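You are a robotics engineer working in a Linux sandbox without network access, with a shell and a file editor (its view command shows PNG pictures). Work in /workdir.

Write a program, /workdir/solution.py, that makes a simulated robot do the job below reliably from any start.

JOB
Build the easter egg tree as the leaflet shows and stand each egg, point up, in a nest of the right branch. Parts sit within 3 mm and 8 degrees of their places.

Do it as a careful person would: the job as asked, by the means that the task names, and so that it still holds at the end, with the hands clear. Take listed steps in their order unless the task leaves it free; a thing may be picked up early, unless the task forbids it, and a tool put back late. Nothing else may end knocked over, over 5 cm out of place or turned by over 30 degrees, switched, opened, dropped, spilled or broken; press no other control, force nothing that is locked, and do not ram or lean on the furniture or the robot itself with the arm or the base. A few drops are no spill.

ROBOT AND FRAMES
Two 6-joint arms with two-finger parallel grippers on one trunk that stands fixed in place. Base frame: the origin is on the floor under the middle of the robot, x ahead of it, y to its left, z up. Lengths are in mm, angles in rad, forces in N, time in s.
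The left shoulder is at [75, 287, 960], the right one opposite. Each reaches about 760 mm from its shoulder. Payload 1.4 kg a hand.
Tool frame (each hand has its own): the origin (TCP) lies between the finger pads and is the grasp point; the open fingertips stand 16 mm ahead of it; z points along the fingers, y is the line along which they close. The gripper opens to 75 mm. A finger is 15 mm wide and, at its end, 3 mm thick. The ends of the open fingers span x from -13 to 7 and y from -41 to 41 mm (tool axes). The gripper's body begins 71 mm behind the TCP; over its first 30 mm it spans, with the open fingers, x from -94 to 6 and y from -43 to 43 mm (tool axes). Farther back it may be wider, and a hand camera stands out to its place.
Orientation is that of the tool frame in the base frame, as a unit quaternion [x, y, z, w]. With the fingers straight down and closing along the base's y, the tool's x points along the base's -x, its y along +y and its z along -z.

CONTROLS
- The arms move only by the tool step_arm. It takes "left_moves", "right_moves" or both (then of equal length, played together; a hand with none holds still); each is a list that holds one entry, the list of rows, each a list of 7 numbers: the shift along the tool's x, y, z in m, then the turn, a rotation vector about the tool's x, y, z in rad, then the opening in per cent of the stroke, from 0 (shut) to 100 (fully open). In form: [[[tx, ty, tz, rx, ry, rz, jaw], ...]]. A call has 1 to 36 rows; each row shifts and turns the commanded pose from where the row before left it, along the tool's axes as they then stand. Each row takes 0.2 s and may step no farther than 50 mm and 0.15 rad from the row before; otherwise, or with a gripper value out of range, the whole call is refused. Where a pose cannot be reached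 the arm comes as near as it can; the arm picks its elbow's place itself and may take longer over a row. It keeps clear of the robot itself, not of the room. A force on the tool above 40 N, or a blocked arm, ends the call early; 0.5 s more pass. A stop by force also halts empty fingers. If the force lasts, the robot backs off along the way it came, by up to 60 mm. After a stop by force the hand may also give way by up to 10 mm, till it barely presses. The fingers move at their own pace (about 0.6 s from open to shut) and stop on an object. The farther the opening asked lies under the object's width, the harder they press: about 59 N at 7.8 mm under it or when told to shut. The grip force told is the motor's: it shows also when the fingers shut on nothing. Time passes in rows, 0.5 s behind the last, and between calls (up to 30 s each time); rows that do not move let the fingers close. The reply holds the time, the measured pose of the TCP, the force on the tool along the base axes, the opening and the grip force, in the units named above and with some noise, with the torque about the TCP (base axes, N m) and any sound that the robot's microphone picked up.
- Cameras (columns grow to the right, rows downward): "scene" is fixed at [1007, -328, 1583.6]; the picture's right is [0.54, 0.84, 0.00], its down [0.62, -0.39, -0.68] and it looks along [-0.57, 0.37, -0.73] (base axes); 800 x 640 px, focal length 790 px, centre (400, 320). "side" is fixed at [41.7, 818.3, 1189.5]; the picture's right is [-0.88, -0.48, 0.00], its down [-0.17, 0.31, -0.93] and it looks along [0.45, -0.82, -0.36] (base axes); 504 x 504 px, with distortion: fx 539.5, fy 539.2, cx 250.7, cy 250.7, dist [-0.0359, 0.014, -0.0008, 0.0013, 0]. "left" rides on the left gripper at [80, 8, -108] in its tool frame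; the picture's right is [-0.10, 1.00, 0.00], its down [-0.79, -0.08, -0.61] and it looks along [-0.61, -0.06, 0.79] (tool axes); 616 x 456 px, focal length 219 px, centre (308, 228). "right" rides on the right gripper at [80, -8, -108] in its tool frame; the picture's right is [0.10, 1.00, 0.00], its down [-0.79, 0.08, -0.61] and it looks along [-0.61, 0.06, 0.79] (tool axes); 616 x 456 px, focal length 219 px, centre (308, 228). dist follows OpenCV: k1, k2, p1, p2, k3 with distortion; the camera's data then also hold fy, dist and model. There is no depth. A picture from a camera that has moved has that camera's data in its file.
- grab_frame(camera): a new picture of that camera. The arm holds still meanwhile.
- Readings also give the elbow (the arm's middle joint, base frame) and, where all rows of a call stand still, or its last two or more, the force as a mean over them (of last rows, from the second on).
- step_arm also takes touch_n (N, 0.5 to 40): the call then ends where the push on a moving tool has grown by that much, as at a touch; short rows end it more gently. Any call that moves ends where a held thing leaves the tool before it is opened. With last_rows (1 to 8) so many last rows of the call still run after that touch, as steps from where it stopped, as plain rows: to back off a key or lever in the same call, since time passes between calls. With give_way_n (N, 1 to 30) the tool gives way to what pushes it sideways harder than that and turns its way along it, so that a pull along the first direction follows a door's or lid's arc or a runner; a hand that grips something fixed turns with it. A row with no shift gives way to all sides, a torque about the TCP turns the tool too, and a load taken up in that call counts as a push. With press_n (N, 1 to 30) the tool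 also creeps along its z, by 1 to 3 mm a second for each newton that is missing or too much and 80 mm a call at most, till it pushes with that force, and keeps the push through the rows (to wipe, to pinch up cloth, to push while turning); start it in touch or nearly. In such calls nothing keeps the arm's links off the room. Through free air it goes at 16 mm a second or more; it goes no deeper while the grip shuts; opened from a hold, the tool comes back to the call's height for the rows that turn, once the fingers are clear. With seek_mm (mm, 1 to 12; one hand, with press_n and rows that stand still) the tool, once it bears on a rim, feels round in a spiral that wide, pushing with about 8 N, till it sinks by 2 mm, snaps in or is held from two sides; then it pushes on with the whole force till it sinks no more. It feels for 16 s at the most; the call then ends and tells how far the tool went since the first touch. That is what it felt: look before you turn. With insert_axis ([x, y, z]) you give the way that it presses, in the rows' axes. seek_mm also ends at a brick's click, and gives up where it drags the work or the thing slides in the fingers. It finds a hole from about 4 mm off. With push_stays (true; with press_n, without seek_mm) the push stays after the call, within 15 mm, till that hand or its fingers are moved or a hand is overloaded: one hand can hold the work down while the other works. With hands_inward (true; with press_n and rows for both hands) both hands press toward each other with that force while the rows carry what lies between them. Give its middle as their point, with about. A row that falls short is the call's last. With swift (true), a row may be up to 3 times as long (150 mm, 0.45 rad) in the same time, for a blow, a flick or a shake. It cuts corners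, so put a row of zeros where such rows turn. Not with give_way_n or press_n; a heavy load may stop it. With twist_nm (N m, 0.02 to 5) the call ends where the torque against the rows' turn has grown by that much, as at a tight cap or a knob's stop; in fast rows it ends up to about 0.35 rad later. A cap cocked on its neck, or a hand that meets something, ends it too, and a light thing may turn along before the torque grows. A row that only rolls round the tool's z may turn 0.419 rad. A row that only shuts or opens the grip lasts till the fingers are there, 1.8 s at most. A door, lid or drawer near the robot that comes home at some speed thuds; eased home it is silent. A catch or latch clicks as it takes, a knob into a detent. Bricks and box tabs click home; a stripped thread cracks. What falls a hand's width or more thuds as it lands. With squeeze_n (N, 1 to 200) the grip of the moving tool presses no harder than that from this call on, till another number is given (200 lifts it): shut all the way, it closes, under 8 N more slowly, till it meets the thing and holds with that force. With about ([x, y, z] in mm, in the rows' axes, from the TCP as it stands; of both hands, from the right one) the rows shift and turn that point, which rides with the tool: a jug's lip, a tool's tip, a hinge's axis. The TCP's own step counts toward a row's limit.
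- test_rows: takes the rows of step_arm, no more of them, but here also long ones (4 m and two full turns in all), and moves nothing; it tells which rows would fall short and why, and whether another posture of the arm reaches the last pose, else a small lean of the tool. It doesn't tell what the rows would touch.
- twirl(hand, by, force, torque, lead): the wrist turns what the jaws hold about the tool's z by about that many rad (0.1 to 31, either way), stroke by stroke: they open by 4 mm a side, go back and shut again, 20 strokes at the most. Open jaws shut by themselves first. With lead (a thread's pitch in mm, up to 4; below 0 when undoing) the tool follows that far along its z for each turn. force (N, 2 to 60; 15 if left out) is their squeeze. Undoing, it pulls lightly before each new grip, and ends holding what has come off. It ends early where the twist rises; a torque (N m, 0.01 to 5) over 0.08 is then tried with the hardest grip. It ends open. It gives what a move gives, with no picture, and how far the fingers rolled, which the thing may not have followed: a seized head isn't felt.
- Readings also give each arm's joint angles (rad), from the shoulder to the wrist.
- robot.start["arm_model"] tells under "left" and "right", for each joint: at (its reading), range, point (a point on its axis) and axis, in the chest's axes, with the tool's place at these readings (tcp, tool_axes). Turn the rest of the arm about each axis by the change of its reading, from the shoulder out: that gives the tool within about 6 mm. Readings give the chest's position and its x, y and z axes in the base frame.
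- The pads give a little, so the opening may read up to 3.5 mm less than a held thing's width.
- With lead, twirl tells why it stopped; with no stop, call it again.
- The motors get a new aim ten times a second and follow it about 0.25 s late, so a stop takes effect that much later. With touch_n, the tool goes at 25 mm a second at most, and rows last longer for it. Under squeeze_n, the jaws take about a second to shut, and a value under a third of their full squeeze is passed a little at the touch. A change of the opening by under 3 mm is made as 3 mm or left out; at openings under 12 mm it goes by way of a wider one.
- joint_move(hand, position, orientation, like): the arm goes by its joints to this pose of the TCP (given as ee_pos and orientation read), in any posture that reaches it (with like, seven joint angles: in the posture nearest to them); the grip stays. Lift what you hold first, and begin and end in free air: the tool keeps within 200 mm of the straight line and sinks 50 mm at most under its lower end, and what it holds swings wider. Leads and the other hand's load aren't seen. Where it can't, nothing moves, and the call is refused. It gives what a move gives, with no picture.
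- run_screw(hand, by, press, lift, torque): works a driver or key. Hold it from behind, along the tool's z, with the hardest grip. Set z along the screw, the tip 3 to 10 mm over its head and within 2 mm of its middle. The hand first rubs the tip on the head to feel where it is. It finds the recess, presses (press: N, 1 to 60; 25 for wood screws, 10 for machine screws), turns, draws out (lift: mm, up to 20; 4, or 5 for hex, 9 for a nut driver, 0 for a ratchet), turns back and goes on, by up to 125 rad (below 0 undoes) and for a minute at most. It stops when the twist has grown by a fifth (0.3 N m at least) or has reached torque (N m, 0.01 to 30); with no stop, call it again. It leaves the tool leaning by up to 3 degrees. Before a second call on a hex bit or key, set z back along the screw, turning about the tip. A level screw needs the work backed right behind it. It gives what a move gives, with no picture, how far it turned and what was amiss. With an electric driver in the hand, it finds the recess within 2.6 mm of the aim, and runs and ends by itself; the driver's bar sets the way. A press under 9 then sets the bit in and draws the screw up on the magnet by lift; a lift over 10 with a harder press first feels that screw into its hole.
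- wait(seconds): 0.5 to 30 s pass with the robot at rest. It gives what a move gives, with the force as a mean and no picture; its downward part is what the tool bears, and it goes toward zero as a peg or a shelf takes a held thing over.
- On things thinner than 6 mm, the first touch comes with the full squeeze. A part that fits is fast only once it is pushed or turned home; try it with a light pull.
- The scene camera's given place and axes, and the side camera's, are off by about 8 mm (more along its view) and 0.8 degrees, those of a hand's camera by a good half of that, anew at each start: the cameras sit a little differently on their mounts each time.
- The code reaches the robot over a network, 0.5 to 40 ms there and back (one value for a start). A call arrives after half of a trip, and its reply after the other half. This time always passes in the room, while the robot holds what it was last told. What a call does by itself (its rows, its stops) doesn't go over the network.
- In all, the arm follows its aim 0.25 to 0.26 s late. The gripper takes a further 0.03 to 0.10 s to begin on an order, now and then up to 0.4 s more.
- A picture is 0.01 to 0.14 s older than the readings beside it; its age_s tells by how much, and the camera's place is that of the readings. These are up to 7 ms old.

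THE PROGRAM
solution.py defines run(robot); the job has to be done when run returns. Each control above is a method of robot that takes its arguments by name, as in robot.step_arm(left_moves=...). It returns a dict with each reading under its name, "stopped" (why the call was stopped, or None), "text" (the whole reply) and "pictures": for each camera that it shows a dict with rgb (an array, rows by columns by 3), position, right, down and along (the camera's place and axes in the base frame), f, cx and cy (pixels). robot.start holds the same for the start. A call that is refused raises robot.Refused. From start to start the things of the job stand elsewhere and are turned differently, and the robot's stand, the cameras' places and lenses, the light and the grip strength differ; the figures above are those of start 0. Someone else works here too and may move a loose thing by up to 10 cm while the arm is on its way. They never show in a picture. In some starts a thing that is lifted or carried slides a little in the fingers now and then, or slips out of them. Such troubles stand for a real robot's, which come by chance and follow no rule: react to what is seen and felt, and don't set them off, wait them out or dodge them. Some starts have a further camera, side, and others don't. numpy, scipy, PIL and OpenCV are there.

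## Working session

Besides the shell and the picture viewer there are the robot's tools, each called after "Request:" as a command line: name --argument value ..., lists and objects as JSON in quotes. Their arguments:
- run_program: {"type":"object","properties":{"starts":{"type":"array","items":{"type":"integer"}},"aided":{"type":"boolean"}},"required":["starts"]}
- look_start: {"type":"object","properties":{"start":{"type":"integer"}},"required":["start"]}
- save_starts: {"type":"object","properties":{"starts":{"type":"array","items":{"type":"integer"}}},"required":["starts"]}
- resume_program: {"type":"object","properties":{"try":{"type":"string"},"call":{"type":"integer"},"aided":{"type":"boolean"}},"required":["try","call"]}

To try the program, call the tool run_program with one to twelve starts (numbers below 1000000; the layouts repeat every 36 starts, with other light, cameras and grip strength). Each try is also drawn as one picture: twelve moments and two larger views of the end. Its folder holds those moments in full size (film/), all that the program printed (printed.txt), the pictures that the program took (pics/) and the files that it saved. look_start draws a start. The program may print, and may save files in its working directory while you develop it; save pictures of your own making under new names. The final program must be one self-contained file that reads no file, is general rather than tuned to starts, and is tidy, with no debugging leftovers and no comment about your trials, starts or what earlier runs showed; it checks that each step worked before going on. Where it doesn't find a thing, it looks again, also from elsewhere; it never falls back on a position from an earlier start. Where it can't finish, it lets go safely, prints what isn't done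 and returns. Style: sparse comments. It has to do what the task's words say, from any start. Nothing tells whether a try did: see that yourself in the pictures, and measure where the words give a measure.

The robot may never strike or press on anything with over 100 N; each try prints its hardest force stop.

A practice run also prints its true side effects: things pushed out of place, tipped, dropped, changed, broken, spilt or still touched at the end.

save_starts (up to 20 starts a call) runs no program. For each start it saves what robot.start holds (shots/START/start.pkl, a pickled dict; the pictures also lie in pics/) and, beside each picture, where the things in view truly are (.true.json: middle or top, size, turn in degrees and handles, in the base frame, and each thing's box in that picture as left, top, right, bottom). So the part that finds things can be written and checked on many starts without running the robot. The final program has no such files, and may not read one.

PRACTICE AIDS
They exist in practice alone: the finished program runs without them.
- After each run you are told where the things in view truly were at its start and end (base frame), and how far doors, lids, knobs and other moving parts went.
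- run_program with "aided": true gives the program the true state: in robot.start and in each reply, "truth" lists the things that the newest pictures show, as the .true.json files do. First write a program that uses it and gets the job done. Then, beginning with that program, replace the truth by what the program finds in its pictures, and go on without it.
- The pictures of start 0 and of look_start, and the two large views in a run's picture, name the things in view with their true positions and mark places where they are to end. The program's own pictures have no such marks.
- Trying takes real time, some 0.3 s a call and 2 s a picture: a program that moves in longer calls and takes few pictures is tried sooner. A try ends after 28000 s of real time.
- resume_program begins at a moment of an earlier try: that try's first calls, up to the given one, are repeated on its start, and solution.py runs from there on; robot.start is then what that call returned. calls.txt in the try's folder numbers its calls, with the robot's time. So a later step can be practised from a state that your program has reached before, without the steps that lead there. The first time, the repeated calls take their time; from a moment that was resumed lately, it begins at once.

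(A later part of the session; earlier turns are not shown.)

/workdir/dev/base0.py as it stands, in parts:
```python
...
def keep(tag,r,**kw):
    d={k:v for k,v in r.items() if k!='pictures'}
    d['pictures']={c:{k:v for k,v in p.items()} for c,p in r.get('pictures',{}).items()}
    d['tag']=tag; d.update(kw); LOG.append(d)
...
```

View /workdir/dev/a.png

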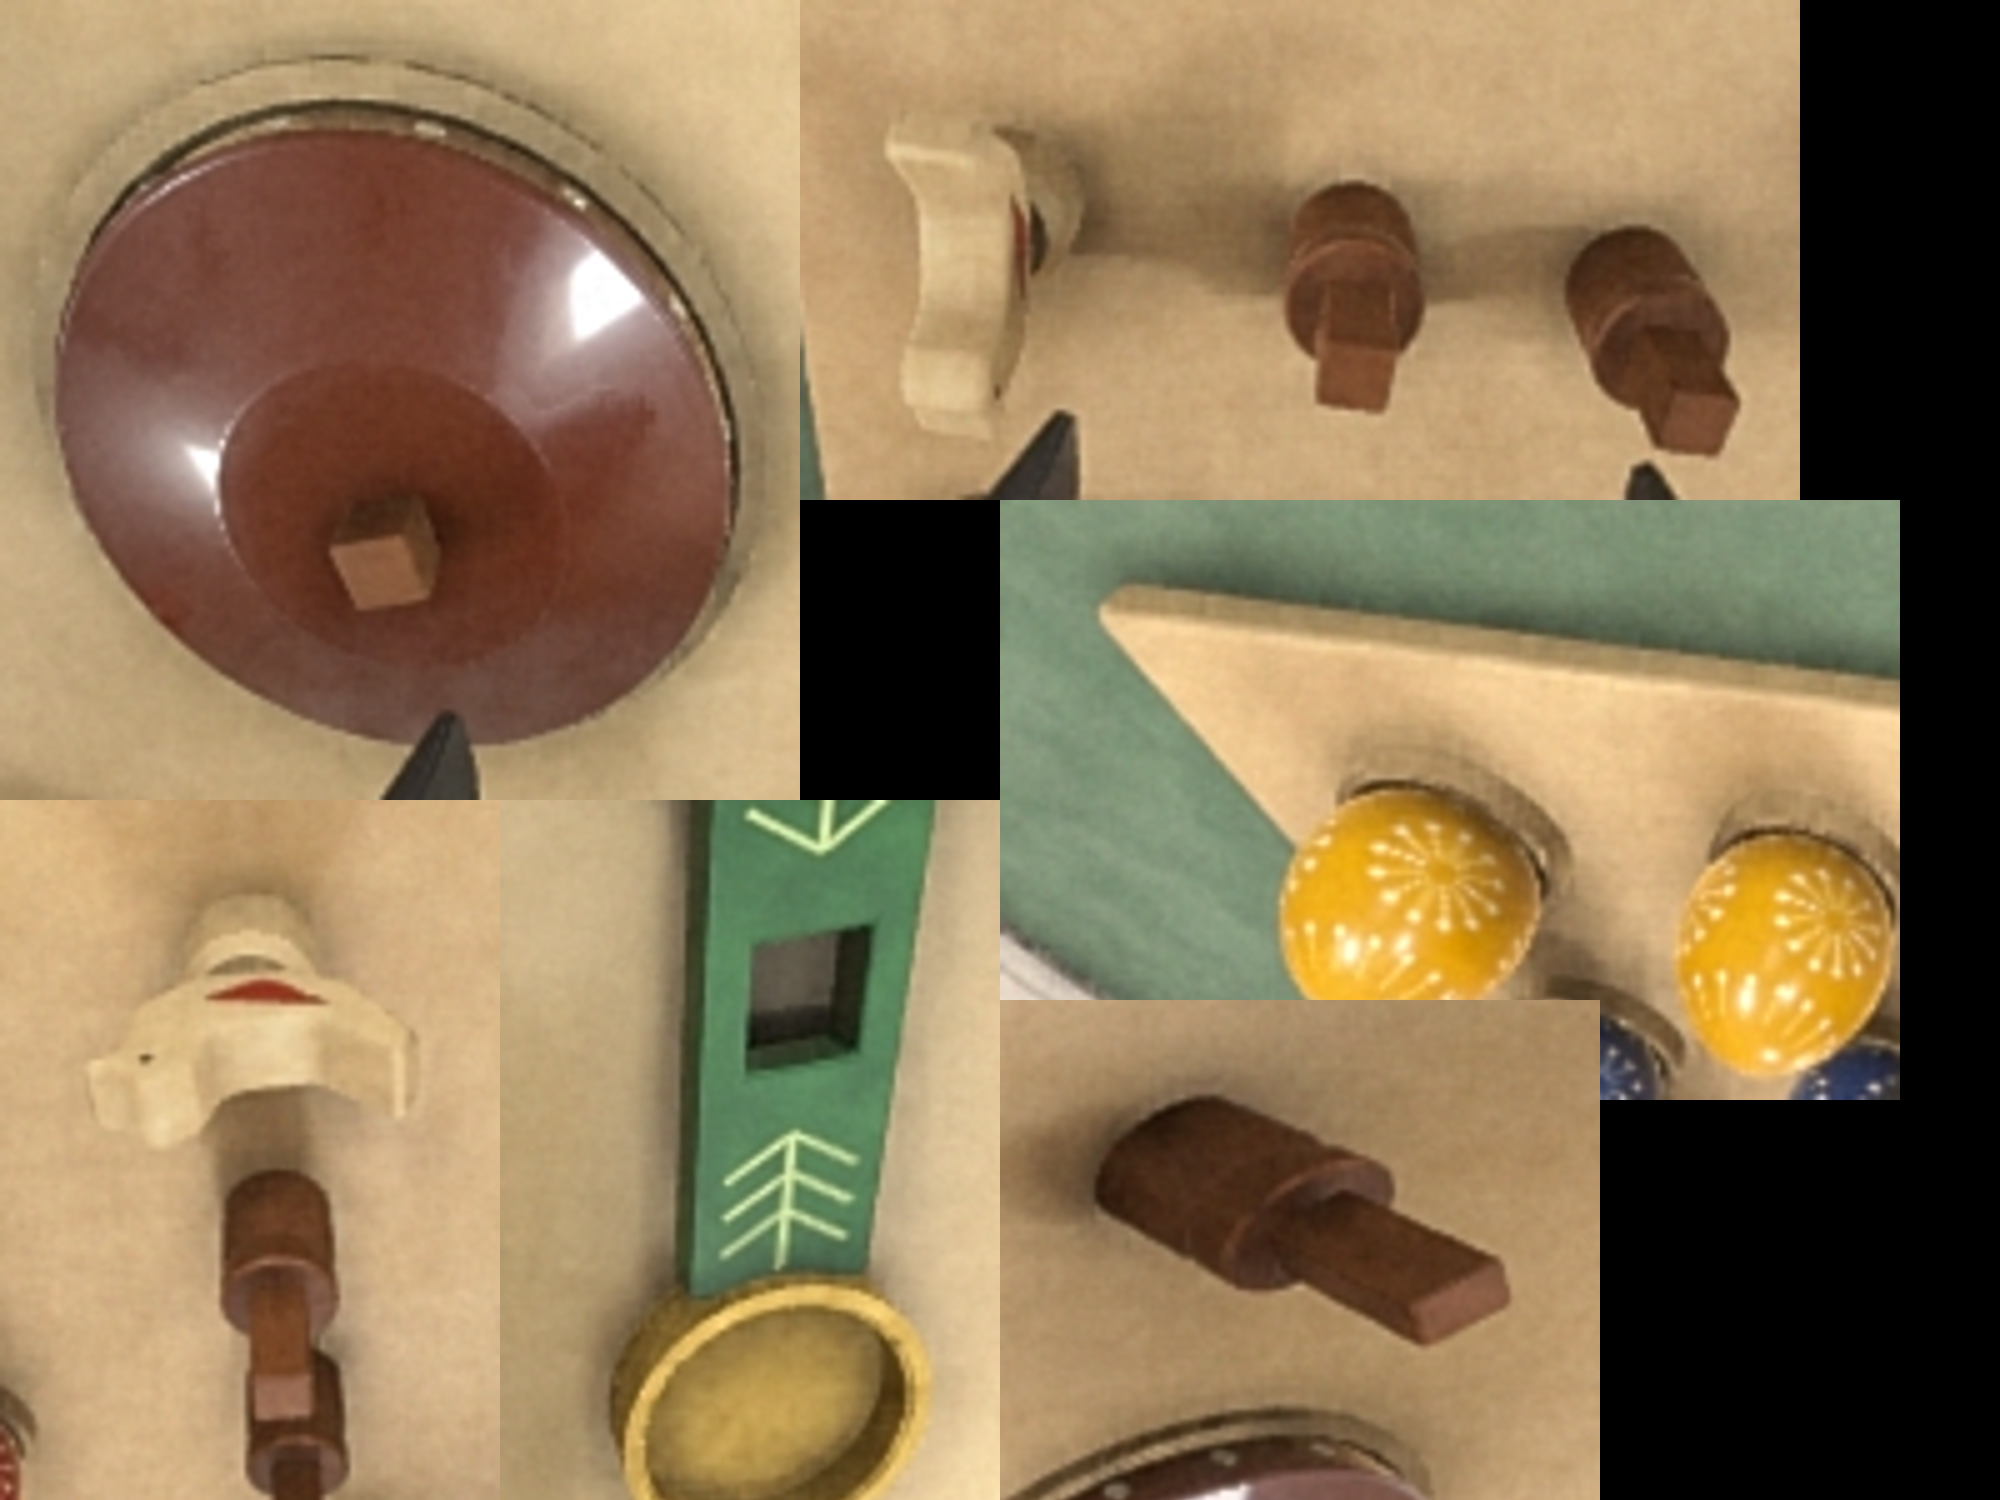

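```bash
cd /workdir; cat > dev/kin.py <<'E'
import numpy as np
from scipy.spatial.transform import Rotation as Rot
np.set_printoptions(precision=2,suppress=True,linewidth=200)
def turn(axis,a):
    c,s=np.cos(a),np.sin(a);i,j=(axis+1)%3,(axis+2)%3
    R=np.eye(3);R[i,i]=R[j,j]=c;R[j,i]=s;R[i,j]=-s;return R
def pose(R=np.eye(3),p=(0,0,0)):
    T=np.eye(4);T[:3,:3]=R;T[:3,3]=p;return T
def inv(T): return pose(T[:3,:3].T,-T[:3,:3].T@T[:3,3])
BASE={'left':np.array([60.,300,960]),'right':np.array([60.,-300,960])}
L1,L2,L3,BEND=264.,252.24,74.,0.24017
TCP=np.array([44.,0,166.3])
def fk(h,q):
    Z=turn(2,q[0]);a2=q[1];a3=q[1]+q[2]-BEND;a4=q[1]+q[2]+q[3]
    W=BASE[h]+Z@[20+L1*np.sin(a2)+L2*np.sin(a3)+L3*np.sin(a4),0,L1*np.cos(a2)+L2*np.cos(a3)+L3*np.cos(a4)]
    R=Z@turn(1,a4)@turn(0,q[4])@turn(2,q[5])
    return pose(R,W+R@TCP)
def ik(h,T):
    R=T[:3,:3];W=T[:3,3]-R@TCP-BASE[h]
    q0=np.arctan2(W[1],W[0]);M=turn(2,q0).T@R
    q4=-np.arcsin(M[1,2]);a4=np.arctan2(M[0,2],M[2,2])%(2*np.pi);q5=np.arctan2(M[1,0],M[1,1])
    r=np.hypot(W[0],W[1])-20-L3*np.sin(a4);z=W[2]-L3*np.cos(a4)
    c=(r*r+z*z-L1*L1-L2*L2)/(2*L1*L2)
    if abs(c)>1: return None
    b=np.arccos(c);q1=np.arctan2(r,z)-np.arctan2(L2*np.sin(b),L1+L2*np.cos(b))
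    return np.array([q0,q1,b+BEND,a4-q1-b-BEND,q4,q5])
def readq(r,h):
    j=r[h+'_joint angles'];s=1 if h=='right' else -1
    return np.array([s*j[0],j[1],j[3],j[4],s*(j[5]-np.pi/2),s*j[6]])
def readT(r,h): return pose(Rot.from_quat(r[h+'_orientation']).as_matrix(),r[h+'_ee_pos'])
def jac(h,q):
    T=fk(h,q);J=np.zeros((6,6))
    for i in range(6):
        U=fk(h,q+1e-6*np.eye(6)[i]);J[:3,i]=(U[:3,3]-T[:3,3])/1e-6;J[3:,i]=Rot.from_matrix(U[:3,:3]@T[:3,:3].T).as_rotvec()/1e-6
    return J
E
cat > dev/t1.py <<'E'
import pickle,sys
from kin import *
L=pickle.load(open('../runs/003_start0/log.pkl','rb'))
last={}
for r in L:
    if 'cp' not in r: continue
    h=r['hand'];q=readq(r,h);T=readT(r,h);qc=ik(h,pose(r['cR'],r['cp']))
    if qc is None: continue
    tau=jac(h,q).T@np.r_[np.array(r[h+'_contact_force'])/1000,r[h+'_wrist_torque']]
    print(h,r['tag'].ljust(5),'dq',q-last.get(h,q),'e',np.round((qc-q)*1000),'tau',tau,fk(h,q)[:3,3]-T[:3,3]);last[h]=q
E
cd dev; python3 t1.py
```

```text
left still dq [0. 0. 0. 0. 0. 0.] e [-0. -1. -1.  0. -1. -1.] tau [-0.06  0.26  0.4   0.16  0.04 -0.04] [-0.13 -0.13 -0.15]
left still dq [0. 0. 0. 0. 0. 0.] e [-0. -1. -1.  0. -1. -1.] tau [-0.08 -0.   -0.05 -0.03  0.03  0.01] [-0.13 -0.13 -0.15]
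left still dq [0. 0. 0. 0. 0. 0.] e [-0. -1. -1.  0. -1. -1.] tau [-0.08 -0.01  0.03  0.01  0.04 -0.06] [-0.13 -0.13 -0.15]
left a     dq [ 0.46  0.29 -0.34  0.04 -0.    0.43] e [  3.  17. -27.  25.  14.  26.] tau [ 0.23  1.03  2.24  1.58 -0.15  0.03] [ 0.22  0.27 -0.02]
left still dq [ 0.    0.   -0.    0.01  0.    0.02] e [  2.  16. -24.  14.   9.  10.] tau [ 0.27  1.02  2.16  1.45 -0.28  0.05] [-0.17 -0.08 -0.14]
left still dq [0. 0. 0. 0. 0. 0.] e [  2.  16. -24.  14.   9.  10.] tau [-0.23  1.19  2.21  1.41 -0.03  0.01] [-0.27 -0.08 -0.24]
left leaf  dq [ 0.09  0.18 -0.03 -0.99 -0.1   0.14] e [  7.  16.  27. -61. -15.  20.] tau [-0.21 -0.72 -0.61 -0.24  0.13 -0.06] [ 0.05 -0.42  0.46]
left leaf  dq [-0.2   0.17 -0.26  0.07 -0.15 -0.1 ] e [ -1.  25. -26.  35. -25. -19.] tau [ 0.64  1.84  3.34  2.85 -0.27  0.22] [ 0.05  0.11 -0.  ]
left leaf  dq [-0.11  0.03  0.28 -0.18 -0.1  -0.09] e [ -94.  152. -324.  138.  -80.  -78.] tau [-0.7  -0.35 -1.55 -1.25  0.36 -0.05] [-0.19  0.07 -0.22]
left leaf  dq [ 0.2  -0.18  0.32 -0.21  0.11  0.11] e [-103.   54. -124.   56.  -54.  -53.] tau [ 0.14 -0.67 -2.24 -1.53  0.08 -0.13] [ 0.11 -0.36  0.79]
left leaf  dq [ 0.23 -0.07  0.13 -0.08  0.17  0.15] e [-114.   -3.  -38.    8.  -61.  -55.] tau [-0.04 -0.05 -1.85 -1.32  0.07 -0.12] [-0.03 -0.56 -0.24]
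left b     dq [-0.26  0.15 -0.7   1.33  0.05 -0.24] e [-113.  219. -386.  215.   16. -132.] tau [-0.13  1.4   2.6   2.16 -0.16  0.18] [-0.09 -0.14 -0.45]
left foot  dq [-0.08  0.09  0.25 -0.29  0.01 -0.09] e [-107.  157. -248.   88.    9. -119.] tau [ 0.33 -0.81 -0.69 -0.18 -0.16  0.09] [-0.26  0.1  -0.24]
left foot  dq [ 0.    0.01 -0.15  0.14  0.   -0.  ] e [-107.  178. -388.  212.    9. -116.] tau [-0.    0.81  0.51 -0.   -0.11  0.04] [-0.06  0.22 -0.42]
left br    dq [ 0.62 -0.36  0.57 -0.18 -0.   -0.93] e [-142.  -54.   49.  -25.   10. -174.] tau [ 0.48 -0.57 -2.07 -1.55 -0.09 -0.24] [ 0.1   0.13 -0.03]
left br    dq [ 0.    0.09  0.19 -0.29  0.   -0.02] e [-144.  -11.   46.  -53.   10. -158.] tau [-0.04 -0.85 -0.76 -0.14  0.09 -0.02] [-0.13  0.25  0.02]
left br    dq [-0.   -0.1  -0.15  0.22  0.   -0.  ] e [-142.  -42.   13.   39.   10. -155.] tau [-0.7   0.5   0.41 -0.01  0.14  0.06] [ 0.58 -0.03 -0.01]
left br    dq [-0.11  0.18 -0.09 -0.09  0.    1.4 ] e [-140.   20.    4.  -15.    9.  -96.] tau [ 0.14 -0.5   0.07  0.45 -0.09 -0.09] [-0.26  0.47 -0.06]
right tr    dq [0. 0. 0. 0. 0. 0.] e [  4.  15. -21. -12.   9.  23.] tau [ 0.13  0.84  2.08  1.26 -0.   -0.14] [-0.08 -0.15 -0.05]
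right tr    dq [ 0.    0.09  0.22 -0.31  0.    0.01] e [  2.  15.  12. -47.   9.  11.] tau [ 0.2  -0.5  -0.5   0.01 -0.14 -0.06] [-0.32 -0.14  0.13]
right bird  dq [-0.2  -0.02  0.08 -0.05  0.   -0.16] e [ -3. -22.  10. -18.   5. -31.] tau [-0.18 -0.39 -2.04 -1.5  -0.1   0.14] [-0.28  0.25 -0.1 ]
right bird  dq [ 0.08 -0.11  0.14 -0.03  0.   -1.29] e [  9. -22.  13. -21.   5. -40.] tau [-0.12 -0.45 -1.58 -1.    0.13 -0.12] [-0.24 -0.2  -0.1 ]
right bird  dq [-0.41 -0.05  0.04  0.06 -0.38 -0.61] e [ -6.  19. -26.  29. -42. -57.] tau [ 0.3   0.37  1.44  0.96 -0.15  0.24] [-0.21  0.13 -0.19]
right egg   dq [ 0.45  0.48 -0.87  0.28  0.37  1.97] e [  6.  29. -36.  32.  14.  31.] tau [-0.13  1.26  2.78  1.99  0.13 -0.17] [-0.4   0.1   0.13]
right egg   dq [ 0.    0.05  0.09 -0.11  0.    0.01] e [  6.  17.   6. -31.  11.  18.] tau [-0.34 -0.57 -0.65 -0.21  0.1  -0.11] [ 0.16 -0.09 -0.01]
```

```bash
cd /workdir; cat > dev/base1.py <<'E'
import pickle, time
LOG=[]
def keep(tag,r,**kw):
    d={k:v for k,v in r.items()}
    d['tag']=tag; d.update(kw); LOG.append(d)
def dump():
    pickle.dump(LOG,open('log.pkl','wb'))
DOWN=np.diag([-1.,1,-1])
LO=np.array([-2.5,-1.5,.36,-1.50,-1.5,-2.0]);HI=np.array([2.5,2.0,3.0,1.50,1.5,2.0])
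def tool(p,az=0,tilt=0,roll=0):
    return pose(turn(2,np.radians(az))@turn(1,-np.radians(tilt))@turn(0,np.radians(roll))@DOWN,p)
def ok(h,T):
    q=ik(h,T)
    return q is not None and (q>LO).all() and (q<HI).all()
class Arm:
    def __init__(s,robot,name):
        s.robot,s.name=robot,name; s.r=robot.start; s.cmd=readT(s.r,name); s.jaw=100
    def path(s,Ts,hold=2,tag='',**kw):
        rows=[]
        for T in Ts:
            D=inv(s.cmd)@T; rows.append([*map(float,D[:3,3]/1000),*map(float,Rot.from_matrix(D[:3,:3]).as_rotvec()),s.jaw]); s.cmd=T
        rows+=[[0,0,0,0,0,0,s.jaw]]*hold
        for i in range(0,len(rows),36):
            r=s.robot.step_arm(**{s.name+'_moves':[rows[i:i+36]]},**kw)
        s.r=r; keep(tag,r,cmd=s.cmd.copy(),hand=s.name)
        qc=ik(s.name,s.cmd)
        print(s.name,tag,'t',r['time'],s.cmd[:3,3],'err',readT(r,s.name)[:3,3]-s.cmd[:3,3],'e',None if qc is None else np.round(1000*(qc-readq(r,s.name))),r[s.name+'_grip_width'],r['stopped'],[(k,r[k]) for k in r if 'reach' in k or 'sound' in k])
        return r
    def go(s,T,step=40,rot=0.13,jaw=None,**kw):
        if jaw is not None: s.jaw=jaw
        if not ok(s.name,T): print('unreachable',s.name,T[:3,3],ik(s.name,T)); return None
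        q0,q1=ik(s.name,s.cmd),ik(s.name,T)
        n=1
        while True:
            Ts=[fk(s.name,q0+(q1-q0)*(i/n)) for i in range(n+1)]
            if all(np.linalg.norm(a[:3,3]-b[:3,3])<step and Rot.from_matrix(a[:3,:3].T@b[:3,:3]).magnitude()<rot for a,b in zip(Ts,Ts[1:])): break
            n+=1
        return s.path(Ts[1:],**kw)
    def look(s,tag='',cam=None):
        r=s.robot.grab_frame(camera=cam or s.name); keep(tag,{**s.r,**r},hand=s.name); return r
    def see(s,T,tag=''):
        if s.go(T,tag=tag) is not None: s.look(tag)
E
cat dev/kin.py dev/base1.py > solution.py; cat >> solution.py <<'E'
def run(robot):
    keep('start',robot.start)
    t0=time.time(); print('began',t0)
    tr=robot.start['truth']
    B=np.array([o for o in tr if o['name']=='pale work board'][0]['centre']);B[2]=0
    L=Arm(robot,'left'); R=Arm(robot,'right')
    L.see(tool(B+[-90,200,930],0,10),'survey')
    R.see(tool(B+[-90,-280,930],0,10),'survey')
    R.look('survey','scene')
    R.see(tool(B+[-70,-300,880],60,0),'r1')
    R.see(tool(B+[-70,-300,880],-50,0),'r2')
    R.see(tool(B+[-70,-150,880],0,0),'r3')
    R.see(tool(B+[-20,-40,860],30,30),'foot')
    R.see(tool(B+[0,-10,850],0,30),'foot0')
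    R.see(tool(B+[0,-10,860],90,20),'foot90')
    R.go(tool(B+[-70,-250,900],0,0))
    for o in tr:
        if o['tilt']>45:
            c=np.array(o['centre']);c[2]=850
            for az in (0,70,-70):
                R.see(tool(c,az,0),'lying')
    R.go(tool(B+[-80,-320,900],0,0))
    R.see(tool(B+[-80,-345,835],90,45),'birdside')
    R.see(tool(B+[-80,-320,835],0,40),'birdback')
    R.go(tool(B+[-70,-250,900],0,0))
    L.see(tool(B+[-20,225,850],-60,0),'l1')
    L.see(tool(B+[-20,225,850],60,0),'l2')
    L.see(tool(B+[-20,160,830],0,35),'l3')
    L.see(tool(B+[0,40,850],-40,30),'foot')
    L.see(tool(B+[0,10,850],0,30),'foot0')
    L.see(tool(B+[0,20,860],-90,20),'foot90')
    L.go(tool(B+[-70,200,920],0,0))
    if abs(B[0]-420)<1 and abs(B[1]-60)<1:
        R.go(tool([330,-60,900],0,0),tag='model')
        L.see(tool([330,110,950],-90,60),'grip_side')
        R.go(tool([330,-90,900],90,0),tag='model'); L.look('grip_front')
        R.go(R.cmd,jaw=0,tag='shut',hold=4); L.look('grip_front_shut'); R.look('shut')
        R.go(R.cmd,jaw=35,tag='35',hold=4); R.look('35')
        R.go(R.cmd,jaw=100,tag='open')
        L.go(tool(B+[-70,250,920],0,0))
        R.go(tool(B+[0,-50,880],20,25),tag='id')
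        q=ik('right',R.cmd)
        for rep in range(2):
            for sg in (1,-1):
                for i in range(6):
                    q=q+sg*np.array([.004,.009,-.009,.009,.006,.008])*(1,1.5)[rep]
                    R.path([fk('right',q)],hold=1,tag='id')
                if rep==0: R.look('id')
        for i in range(3): R.r=robot.wait(seconds=3); keep('wait',R.r,cmd=R.cmd,hand='right'); print(readT(R.r,'right')[:3,3])
    print('ended',time.time())
    dump()
E
```

```text
(no output)
```

Request:
run_program --starts '[2,4,13,27]' --aided true

```text
start 2: the program ran to its end; ended at 122 s after 85 calls; force stops 0; side effects: none; picture: runs/004_start2/film.png
truly, at the start (base frame, mm): trunk piece middle [291.0, 6.0, 783.0], turned 87.0 degrees; long branch middle [520.0, 285.0, 760.0], turned -90.0 degrees; red easter egg middle [520.0, -115.0, 779.0], turned -90.0 degrees; red easter egg middle [440.0, -115.0, 779.0], turned -90.0 degrees; trunk piece middle [340.0, -127.0, 783.0], turned -90.0 degrees; middle branch middle [440.0, 285.0, 760.0], turned -90.0 degrees; blue easter egg middle [520.0, -190.0, 779.0], turned -90.0 degrees; blue easter egg middle [440.0, -190.0, 779.0], turned -90.0 degrees; trunk piece middle [340.0, -189.0, 783.0], turned -90.0 degrees; short branch middle [320.0, 274.0, 760.0], turned 29.0 degrees; yellow easter egg middle [520.0, -265.0, 779.0], turned -90.0 degrees; yellow easter egg middle [440.0, -265.0, 779.0], turned -90.0 degrees; wooden bird middle [370.0, -376.0, 752.0], turned 85.0 degrees; egg tree foot middle [440.0, 60.0, 773.0], turned -90.0 degrees; pale work board middle [420.0, 60.0, 750.0], turned -90.0 degrees
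truly, at the end (base frame, mm): trunk piece middle [291.0, 6.0, 783.0], turned 87.0 degrees; long branch middle [520.0, 285.0, 760.0], turned -90.0 degrees; red easter egg middle [520.0, -115.0, 779.0], turned -90.0 degrees; red easter egg middle [440.0, -115.0, 779.0], turned -90.0 degrees; trunk piece middle [340.0, -127.0, 783.0], turned -90.0 degrees; middle branch middle [440.0, 285.0, 760.0], turned -90.0 degrees; blue easter egg middle [520.0, -190.0, 779.0], turned -90.0 degrees; blue easter egg middle [440.0, -190.0, 779.0], turned -90.0 degrees; trunk piece middle [340.0, -189.0, 783.0], turned -90.0 degrees; short branch middle [320.0, 274.0, 760.0], turned 29.0 degrees; yellow easter egg middle [520.0, -265.0, 779.0], turned -90.0 degrees; yellow easter egg middle [440.0, -265.0, 779.0], turned -90.0 degrees; wooden bird middle [370.0, -376.0, 752.0], turned 85.0 degrees; egg tree foot middle [440.0, 60.0, 773.0], turned -90.0 degrees; pale work board middle [420.0, 60.0, 750.0], turned -90.0 degrees; egg tree leaflet middle [752.0, 181.0, 873.0], turned -102.0 degrees
4.9 None []
right id t 92.4 [417.39  12.59 874.54] err [-0.39  0.21  4.46] e [  2.  21. -22.  18.  12.  16.] 74.9 None []
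right id t 93.3 [416.5   13.43 872.73] err [ 0.   -0.33  3.87] e [  6.  20. -19.  15.  18.  13.] 74.9 None []
right id t 94.2 [415.6   14.25 870.92] err [ 1.   -1.55  5.68] e [  8.  29. -28.  24.  19.  16.] 74.9 None []
right id t 95.1 [414.69  15.06 869.12] err [ 0.21 -1.66  4.68] e [  7.  29. -33.  27.  16.  15.] 74.9 None []
right id t 96.0 [415.6   14.25 870.92] err [ 0.   -0.25  4.58] e [  3.  20. -17.  13.  10.   7.] 74.9 None []
right id t 97.0 [416.5   13.43 872.73] err [-0.1   0.17  2.77] e [ 1. 11. -8.  6.  6.  1.] 74.9 None []
right id t 97.9 [417.39  12.59 874.54] err [-0.69  0.51  0.96] e [-2.  2. -1. -3. -0. -7.] 74.9 None []
right id t 98.8 [418.27  11.74 876.36] err [-1.37  0.86 -0.86] e [ -4.  -5.   8. -10.  -4. -15.] 74.9 None []
right id t 99.8 [419.14  10.88 878.18] err [-2.74  0.52 -5.08] e [ -6. -14.   5. -11. -10. -16.] 74.9 None []
right id t 100.7 [420.  10. 880.] err [-2.8  0.2 -7.6] e [ -7. -23.  12. -16. -13. -14.] 74.9 None []
right id t 101.7 [418.71  11.31 877.27] err [-1.51 -1.11 -4.87] e [ -3. -10.  -1.  -3.  -4.  -3.] 74.9 None []
right id t 102.6 [417.39  12.59 874.54] err [-1.09 -1.29 -2.04] e [  0.   2. -13.   9.   2.   9.] 74.9 None []
right id t 103.5 [416.05  13.84 871.83] err [-0.65 -2.24  0.37] e [  4.  15. -26.  19.  11.  15.] 74.9 None []
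right id t 104.4 [414.69  15.06 869.12] err [ 0.91 -1.86  4.48] e [  7.  26. -28.  26.  15.  19.] 74.9 None []
right id t 105.3 [413.3   16.26 866.42] err [ 1.1  -1.26  3.78] e [  8.  20. -22.  19.  15.  17.] 74.9 None []
right id t 106.2 [411.89  17.42 863.72] err [ 0.71 -1.92  4.38] e [  8.  27. -29.  25.  15.  17.] 74.9 None []
right id t 107.2 [413.3   16.26 866.42] err [-0.4  -0.86  2.08] e [  2.  13. -13.   9.   8.   5.] 74.9 None []
right id t 108.1 [414.69  15.06 869.12] err [-0.59 -0.96 -0.52] e [ 0. -0.  0. -4. -1. -6.] 74.9 None []
right id t 109.0 [416.05  13.84 871.83] err [-1.55 -0.04 -3.23] e [ -4. -13.  10. -13.  -8. -12.] 74.9 None []
right id t 109.9 [417.39  12.59 874.54] err [-2.89  0.21 -8.34] e [ -9. -26.  13. -15. -14. -16.] 74.9 None []
right id t 110.8 [418.71  11.31 877.27] err [ -2.71   0.49 -11.07] e [ -9. -36.  22. -22. -19. -17.] 74.9 None []
right id t 111.7 [420.  10. 880.] err [ -2.7  -0.7 -11.6] e [ -7. -35.  16. -18. -13. -15.] 74.9 None []
[417.1   8.9 867.8]
[417.1   8.7 867.9]
[417.2   8.4 868.1]
ended 1798475455.9412265

start 4: the program ran to its end; ended at 76 s after 47 calls; force stops 0; side effects: none; picture: runs/004_start4/film.png
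truly, at the start (base frame, mm): trunk piece middle [327.0, -74.0, 754.0], turned 73.0 degrees; long branch middle [620.0, 285.0, 760.0], turned -90.0 degrees; red easter egg middle [620.0, -115.0, 779.0], turned -90.0 degrees; red easter egg middle [540.0, -115.0, 779.0], turned -90.0 degrees; trunk piece middle [440.0, -127.0, 783.0], turned -90.0 degrees; middle branch middle [540.0, 285.0, 760.0], turned -90.0 degrees; blue easter egg middle [620.0, -190.0, 779.0], turned -90.0 degrees; blue easter egg middle [540.0, -190.0, 779.0], turned -90.0 degrees; trunk piece middle [498.0, -359.0, 753.0], turned 96.0 degrees; short branch middle [460.0, 285.0, 760.0], turned -90.0 degrees; yellow easter egg middle [620.0, -265.0, 779.0], turned -90.0 degrees; yellow easter egg middle [540.0, -265.0, 779.0], turned -90.0 degrees; wooden bird middle [440.0, -260.0, 782.0], turned -90.0 degrees; pale work board middle [520.0, 60.0, 750.0], turned -90.0 degrees; egg tree foot middle [540.0, 60.0, 773.0], turned -90.0 degrees
truly, at the end (base frame, mm): trunk piece middle [327.0, -74.0, 754.0], turned 73.0 degrees; long branch middle [620.0, 285.0, 760.0], turned -90.0 degrees; red easter egg middle [620.0, -115.0, 779.0], turned -90.0 degrees; red easter egg middle [540.0, -115.0, 779.0], turned -90.0 degrees; trunk piece middle [440.0, -127.0, 783.0], turned -90.0 degrees; middle branch middle [540.0, 285.0, 760.0], turned -90.0 degrees; blue easter egg middle [620.0, -190.0, 779.0], turned -90.0 degrees; blue easter egg middle [540.0, -190.0, 779.0], turned -90.0 degrees; trunk piece middle [498.0, -359.0, 753.0], turned 96.0 degrees; short branch middle [460.0, 285.0, 760.0], turned -90.0 degrees; yellow easter egg middle [620.0, -265.0, 779.0], turned -90.0 degrees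; yellow easter egg middle [540.0, -265.0, 779.0], turned -90.0 degrees; wooden bird middle [440.0, -260.0, 782.0], turned -90.0 degrees; egg tree foot middle [540.0, 60.0, 773.0], turned -90.0 degrees; pale work board middle [520.0, 60.0, 750.0], turned -90.0 degrees; egg tree leaflet middle [856.0, 114.0, 873.0], turned -97.0 degrees
  1.3] e [ -4.  12. -13. -16.  13.  -9.] 75.0 None []
right r1 t 7.0 [ 450. -240.  880.] err [-0.5 -4.5  4.1] e [  7.  18. -12.   5. -14. -17.] 75.0 None []
right r2 t 11.0 [ 450. -240.  880.] err [1.3 1.  2.5] e [ -9.   2.  10.  -4. -12.  15.] 75.0 None []
right r3 t 13.4 [450. -90. 880.] err [ 0.7 -0.1  6.9] e [ -1.  27. -18.  12.  -7. -10.] 75.0 None []
right foot t 15.6 [500.  20. 860.] err [ -5.8   0.1 -17. ] e [ -1. -36.   6. -13.  17. -13.] 75.0 None []
right foot0 t 17.5 [520.  50. 850.] err [-1.2  0.3  3.9] e [  3.  20. -24.  11.  19.  15.] 75.0 None []
unreachable right [520.  50. 860.] None
right  t 19.9 [ 450. -190.  900.] err [  4.2  -1.3 -10.9] e [  0. -29.   6.  15. -16. -14.] 75.0 None []
right lying t 21.8 [327. -74. 850.] err [-1.1 -3.1 -6.8] e [  0. -26.  10. -11.  -9.  12.] 75.0 None []
right lying t 24.8 [327. -74. 850.] err [-1.5 -6.  -5.7] e [  7. -16.  -5.  -5.  -9. -11.] 75.0 None []
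right lying t 29.8 [327. -74. 850.] err [-2.5 -0.2 -5.7] e [ -8. -24.  10. -10. -10.   9.] 75.0 None []
right lying t 33.0 [ 498. -359.  850.] err [ 0.1 -1.1  7.4] e [ -2.  23. -12.   3. -17. -21.] 75.0 None []
right lying t 36.0 [ 498. -359.  850.] err [ -4.4  -3.1 -11.4] e [  3. -38.  15. -16. -14. -17.] 75.0 None []
right lying t 40.8 [ 498. -359.  850.] err [-0.8  1.   3.1] e [ -9.  11.  -7.   2. -14.  16.] 75.0 None []
right  t 43.8 [ 440. -260.  900.] err [ 5.  -0.9 -8.7] e [  1. -30.  13.  11. -10. -16.] 75.0 None []
right birdside t 47.5 [ 440. -285.  835.] err [ -4.3  -0.3 -10.4] e [ -8. -29.   9.  -6. -25. -21.] 75.0 None []
right birdback t 51.7 [ 440. -260.  835.] err [-2.3  1.5 -7.3] e [  3. -23.  12. -16.  17.  13.] 75.0 None []
right  t 53.9 [ 450. -190.  900.] err [ 1.1 -3.   4.9] e [  2.  21. -13.  10. -14.   7.] 75.0 None []
left l1 t 56.6 [500. 285. 850.] err [-1.3  3.8  5.1] e [ -6.  23. -21.  11.   9.  18.] 75.0 None []
left l2 t 61.0 [500. 285. 850.] err [ 1.4 -1.2  5.8] e [  6.  10.   7.  -3.   5. -16.] 75.0 None []
left l3 t 64.0 [500. 220. 830.] err [-1.7 -0.3 -9.7] e [ -5. -30.  16. -16. -10.  17.] 75.0 None []
left foot t 66.2 [520. 100. 850.] err [0.3 2.7 6. ] e [ -2.  23. -17.  11.  14.  14.] 75.0 None []
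left foot0 t 68.4 [520.  70. 850.] err [-0.7  0.1  5.5] e [ -2.  22. -21.  15. -13. -13.] 75.0 None []
left foot90 t 71.9 [520.  80. 860.] err [ 0.  -1.7  8.2] e [ 8. 22. -9.  5. 14. 15.] 75.0 None []
left  t 75.5 [450. 260. 920.] err [ 4.2 -3.3 -9.3] e [  4. -33.  15.   9. -12. -15.] 75.0 None []
ended 1798475364.6728263

start 13: the program ran to its end; ended at 73 s after 47 calls; force stops 0; side effects: none; picture: runs/004_start13/film.png
truly, at the start (base frame, mm): trunk piece middle [285.0, -38.0, 783.0], turned -52.0 degrees; long branch middle [520.0, 235.0, 760.0], turned -90.0 degrees; red easter egg middle [520.0, -165.0, 779.0], turned -90.0 degrees; red easter egg middle [440.0, -165.0, 779.0], turned -90.0 degrees; trunk piece middle [359.0, -421.0, 753.0], turned -173.0 degrees; middle branch middle [440.0, 235.0, 760.0], turned -90.0 degrees; blue easter egg middle [520.0, -240.0, 779.0], turned -90.0 degrees; blue easter egg middle [440.0, -240.0, 779.0], turned -90.0 degrees; trunk piece middle [467.0, -410.0, 754.0], turned -180.0 degrees; short branch middle [360.0, 235.0, 760.0], turned -90.0 degrees; yellow easter egg middle [520.0, -315.0, 779.0], turned -90.0 degrees; yellow easter egg middle [440.0, -315.0, 779.0], turned -90.0 degrees; wooden bird middle [340.0, -310.0, 782.0], turned -90.0 degrees; egg tree foot middle [440.0, 10.0, 773.0], turned -90.0 degrees; pale work board middle [420.0, 10.0, 750.0], turned -90.0 degrees
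truly, at the end (base frame, mm): trunk piece middle [285.0, -38.0, 783.0], turned -52.0 degrees; long branch middle [520.0, 235.0, 760.0], turned -90.0 degrees; red easter egg middle [520.0, -165.0, 779.0], turned -90.0 degrees; red easter egg middle [440.0, -165.0, 779.0], turned -90.0 degrees; trunk piece middle [359.0, -421.0, 753.0], turned -173.0 degrees; middle branch middle [440.0, 235.0, 760.0], turned -90.0 degrees; blue easter egg middle [520.0, -240.0, 779.0], turned -90.0 degrees; blue easter egg middle [440.0, -240.0, 779.0], turned -90.0 degrees; trunk piece middle [467.0, -410.0, 754.0], turned -180.0 degrees; short branch middle [360.0, 235.0, 760.0], turned -90.0 degrees; yellow easter egg middle [520.0, -315.0, 779.0], turned -90.0 degrees; yellow easter egg middle [440.0, -315.0, 779.0], turned -90.0 degrees; wooden bird middle [340.0, -310.0, 782.0], turned -90.0 degrees; egg tree foot middle [440.0, 10.0, 773.0], turned -90.0 degrees; pale work board middle [420.0, 10.0, 750.0], turned -90.0 degrees; egg tree leaflet middle [740.0, 93.0, 873.0], turned -81.0 degrees
truly, parts that move: brown mailer right inner wall turns from 90 (shut) to 0 (open) degrees: 0 at the start, 0 to 0 on the way, 0 at the end
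20. -18.  16. -19.] 75.0 None []
right r1 t 6.4 [ 350. -290.  880.] err [-3.7 -2.   4.1] e [  5.  17.  -4. -12.  -3. -20.] 75.0 None []
right r2 t 10.3 [ 350. -290.  880.] err [-5.8  0.4  1.7] e [ -2.  14. -11. -10.  -3.  16.] 75.0 None []
right r3 t 12.7 [ 350. -140.  880.] err [-0.9 -0.7  1.8] e [  4.  18. -17.  11.   2. -14.] 75.0 None []
right foot t 14.9 [400. -30. 860.] err [-1.2  2.6  6. ] e [  2.   9.  12. -19.  16. -16.] 75.0 None []
right foot0 t 16.8 [420.   0. 850.] err [-0.6 -1.2  5.9] e [  9.  28. -24.  17.  24.  20.] 75.0 None []
right foot90 t 20.4 [420.   0. 860.] err [0.1 0.6 6.6] e [ -5.  21. -10.   6. -13. -13.] 75.0 None []
right  t 24.0 [ 350. -240.  900.] err [ 4.6  4.9 -4.1] e [ -5. -25.  15.  10.  18.  14.] 75.0 None []
right lying t 25.9 [ 359. -421.  850.] err [0.3 2.3 5.2] e [ -0.  16.  -1.  -7.  11. -14.] 75.0 None []
right lying t 28.9 [ 359. -421.  850.] err [-2.9  0.5 -5.1] e [  7. -25.  11. -13.  11. -18.] 75.0 None []
right lying t 33.7 [ 359. -421.  850.] err [0.7 4.1 4. ] e [-9. 17. -8.  2.  9. 17.] 75.0 None []
right lying t 36.6 [ 467. -410.  850.] err [ 0.4 -1.1  5. ] e [  9.  23. -19.  15.  11. -16.] 75.0 None []
right lying t 39.6 [ 467. -410.  850.] err [-4.7 -1.4 -9.7] e [ 10. -29.  11. -13.  11. -15.] 75.0 None []
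right lying t 44.4 [ 467. -410.  850.] err [0.9 2.5 5.8] e [ -4.  23. -17.  13.  11.  20.] 75.0 None []
right  t 47.4 [ 340. -310.  900.] err [ 0.6  1.4 -0.7] e [  6. -28.  25. -24.  12. -21.] 75.0 None []
unreachable right [ 340. -335.  835.] [-0.41  0.42  2.02  1.08 -0.71 -2.12]
right birdback t 49.5 [ 340. -310.  835.] err [-1.2  0.  -1.9] e [ -3. -14.  17. -26.  -6. -11.] 75.0 None []
right  t 51.7 [ 350. -240.  900.] err [-1.7 -2.3  1.8] e [ 12.  24. -22.  15.  14.  19.] 75.0 None []
left l1 t 54.4 [400. 235. 850.] err [-5.4  1.5  4.3] e [  4.  20. -13. -12.   9.  13.] 75.0 None []
left l2 t 58.8 [400. 235. 850.] err [-2.2 -1.2 -5.8] e [ 10. -21.   7.  -6.   9. -13.] 75.0 None []
left l3 t 61.7 [400. 170. 830.] err [-0.6  0.7 -5.6] e [-10. -23.  12. -15. -15.  16.] 75.0 None []
left foot t 63.9 [420.  50. 850.] err [0.1 4.9 4.8] e [ -5.  26. -21.  10.  14.  15.] 75.0 None []
left foot0 t 66.1 [420.  20. 850.] err [-1.8  1.8  4.7] e [ -6.  27. -25.  14. -19. -19.] 75.0 None []
left foot90 t 69.7 [420.  30. 860.] err [-1.9  0.2  4.1] e [  8.  19. -15.   9.  18.  15.] 75.0 None []
left  t 73.2 [350. 210. 920.] err [ 4.9 -3.8 -5. ] e [  2. -26.  15.  11. -16. -19.] 75.0 None []
ended 1798475358.077116

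start 27: the program ran to its end; ended at 79 s after 49 calls; force stops 0; side effects: none; picture: runs/004_start27/film.png
truly, at the start (base frame, mm): trunk piece middle [231.0, 108.0, 783.0], turned -71.0 degrees; long branch middle [470.0, 385.0, 760.0], turned -90.0 degrees; red easter egg middle [470.0, -15.0, 779.0], turned -90.0 degrees; red easter egg middle [390.0, -15.0, 779.0], turned -90.0 degrees; trunk piece middle [257.0, -258.0, 753.0], turned -82.0 degrees; middle branch middle [390.0, 385.0, 760.0], turned -90.0 degrees; blue easter egg middle [470.0, -90.0, 779.0], turned -90.0 degrees; blue easter egg middle [390.0, -90.0, 779.0], turned -90.0 degrees; trunk piece middle [331.0, -261.0, 753.0], turned -174.0 degrees; short branch middle [246.0, 374.0, 760.0], turned -147.0 degrees; yellow easter egg middle [470.0, -165.0, 779.0], turned -90.0 degrees; yellow easter egg middle [390.0, -165.0, 779.0], turned -90.0 degrees; wooden bird middle [290.0, -160.0, 782.0], turned -90.0 degrees; egg tree foot middle [390.0, 160.0, 773.0], turned -90.0 degrees; pale work board middle [370.0, 160.0, 750.0], turned -90.0 degrees; egg tree leaflet middle [670.0, 209.0, 873.0], turned -86.0 degrees
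truly, at the end (base frame, mm): trunk piece middle [231.0, 108.0, 783.0], turned -71.0 degrees; long branch middle [470.0, 385.0, 760.0], turned -90.0 degrees; red easter egg middle [470.0, -15.0, 779.0], turned -90.0 degrees; red easter egg middle [390.0, -15.0, 779.0], turned -90.0 degrees; trunk piece middle [257.0, -258.0, 753.0], turned -82.0 degrees; middle branch middle [390.0, 385.0, 760.0], turned -90.0 degrees; blue easter egg middle [470.0, -90.0, 779.0], turned -90.0 degrees; blue easter egg middle [390.0, -90.0, 779.0], turned -90.0 degrees; trunk piece middle [331.0, -261.0, 753.0], turned -174.0 degrees; short branch middle [246.0, 374.0, 760.0], turned -147.0 degrees; yellow easter egg middle [470.0, -165.0, 779.0], turned -90.0 degrees; yellow easter egg middle [390.0, -165.0, 779.0], turned -90.0 degrees; wooden bird middle [294.0, -155.0, 782.0], turned -111.0 degrees; egg tree foot middle [390.0, 160.0, 773.0], turned -90.0 degrees; pale work board middle [370.0, 160.0, 750.0], turned -90.0 degrees; egg tree leaflet middle [670.0, 209.0, 873.0], turned -86.0 degrees
[ -5. -23.  15. -15. -10.  16.] 75.0 None []
right r3 t 12.6 [300.  10. 880.] err [ 0.8 -1.8  3.9] e [  2.  21. -17.   8.  -9.  -9.] 75.0 None []
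right foot t 14.9 [350. 120. 860.] err [-3.5 -6.   4.5] e [  6.  21. -14. -25.  14. -13.] 75.0 None []
right foot0 t 16.9 [370. 150. 850.] err [ 2.1 -1.   7.6] e [  9.  33. -31.  23.  16.  16.] 75.0 None []
right foot90 t 20.5 [370. 150. 860.] err [-1.   2.   5.5] e [ -7.  -3.  27. -16. -13. -10.] 75.0 None []
right  t 24.1 [300. -90. 900.] err [-2.8  2.4 -3.5] e [ -7. -28.  18. -18.  11.  12.] 75.0 None []
right lying t 26.1 [ 257. -258.  850.] err [-2.3  2.2 -1.8] e [ -5. -25.  10. -12.   5. -12.] 75.0 None []
right lying t 29.0 [ 257. -258.  850.] err [-0.2  0.2 -1. ] e [  5. -23.  15. -13.   5. -16.] 75.0 None []
right lying t 33.8 [ 257. -258.  850.] err [ 1.2  2.4 -0.4] e [ -7. -24.  17.  -9.   5.  12.] 75.0 None []
right lying t 36.8 [ 331. -261.  850.] err [-0.6 -0.9  0.8] e [  8.  14. -15.  11.   5. -11.] 75.0 None []
right lying t 39.8 [ 331. -261.  850.] err [-1.1 -1.7 -3. ] e [  9. -20.   9.  -9.   4. -11.] 75.0 None []
right lying t 44.5 [ 331. -261.  850.] err [-1.4  3.3 -2.8] e [-11. -23.  15. -12.   4.  15.] 75.0 None []
right  t 47.5 [ 290. -160.  900.] err [-3.3 -1.  -8.8] e [  4. -22. -15.  11.   7. -15.] 75.0 None []
right birdside t 51.4 [ 290. -185.  835.] err [-1.6 -1.  -4.4] e [-11. -25.  18. -17. -26. -13.] 75.0 None []
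right birdback t 55.2 [ 290. -160.  835.] err [-3.4 -2.9 -5.9] e [ 26. -29.  21. -32.  60.  82.] 75.0 None [('right hand out of reach, approached as far as the arm can', "row 16 (row 16: the arm would meet the robot's body; short by 3.0 mm and 0.052 rad)")]
right  t 57.4 [300. -90. 900.] err [-3.2 -1.9 -1.9] e [-14.  -7.  -1.  -6. -14.  49.] 75.0 None []
left l1 t 60.1 [350. 385. 850.] err [-8.4 -2.  -0.6] e [ -6.  13. -18.  -9. -12.  16.] 75.0 None []
left l2 t 64.5 [350. 385. 850.] err [-1.5 -3.8  1.5] e [  6.  16. -15.   7. -11. -17.] 75.0 None []
left l3 t 67.5 [350. 320. 830.] err [ 0.1  3.6 -2.1] e [ -8. -15.  10.  -8.  11.  17.] 75.0 None []
left foot t 69.6 [370. 200. 850.] err [-1.9  3.9 -0.7] e [ -2.  15. -22.  16.  20.  18.] 75.0 None []
left foot0 t 71.8 [370. 170. 850.] err [-3.   2.5 -0.8] e [ -6.  15. -24.  18. -11. -20.] 75.0 None []
left foot90 t 75.6 [370. 180. 860.] err [-2.8  1.1 -0.2] e [  8.  15. -19.  14.  17.  22.] 75.0 None []
left  t 79.1 [300. 360. 920.] err [-4.  -4.2 -8. ] e [  7. -12. -23.  13. -12. -14.] 75.0 None []
ended 1798475379.8629696
```

```bash
cd /workdir; grep -h -E "began|ended" runs/004*/printed.txt; cat > dev/lg.py <<'E'
import pickle,glob
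def load(run):
    return pickle.load(open(glob.glob(f'/workdir/runs/{run}*/log.pkl')[0] if '/' not in run else run,'rb'))
def pics(L,tag=None):
    out=[]
    for r in L:
        for c,p in r.get('pictures',{}).items():
            if tag is None or r['tag'] in tag: out.append((r,c,p))
    return out
def sheet(ims,out='/workdir/dev/a.png',cols=2,scale=1.0,names=None):
    import cv2,numpy as np
    ims=[cv2.resize(a,None,fx=scale,fy=scale,interpolation=cv2.INTER_CUBIC if scale>1 else cv2.INTER_AREA) if scale!=1 else a.copy() for a in ims]
    w=max(a.shape[1] for a in ims);h=max(a.shape[0] for a in ims)
    M=np.zeros((h*((len(ims)+cols-1)//cols),w*cols,3),np.uint8)
    for i,a in enumerate(ims):
        a=np.ascontiguousarray(a)
        if names: cv2.putText(a,str(names[i]),(3,14),0,.5,(255,0,255),1)
        M[(i//cols)*h:(i//cols)*h+a.shape[0],(i%cols)*w:(i%cols)*w+a.shape[1]]=a
    cv2.imwrite(out,M[...,::-1])
E
cd dev; python3 - <<'E'
from lg import *
L=load('004_start2/'[:-1]+'') if False else load('/workdir/runs/004_start2/log.pkl')
P=pics(L,['grip_side','grip_front','grip_front_shut','shut','35','birdside'])
sheet([p['rgb'] for r,c,p in P],cols=3,scale=1.08,names=[r['tag'] for r,c,p in P])
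E
```

```text
began 1798475195.5370471
ended 1798475358.077116
began 1798475195.5625288
ended 1798475455.9412265
began 1798475196.3680627
ended 1798475379.8629696
began 1798475195.57142
ended 1798475364.6728263
```

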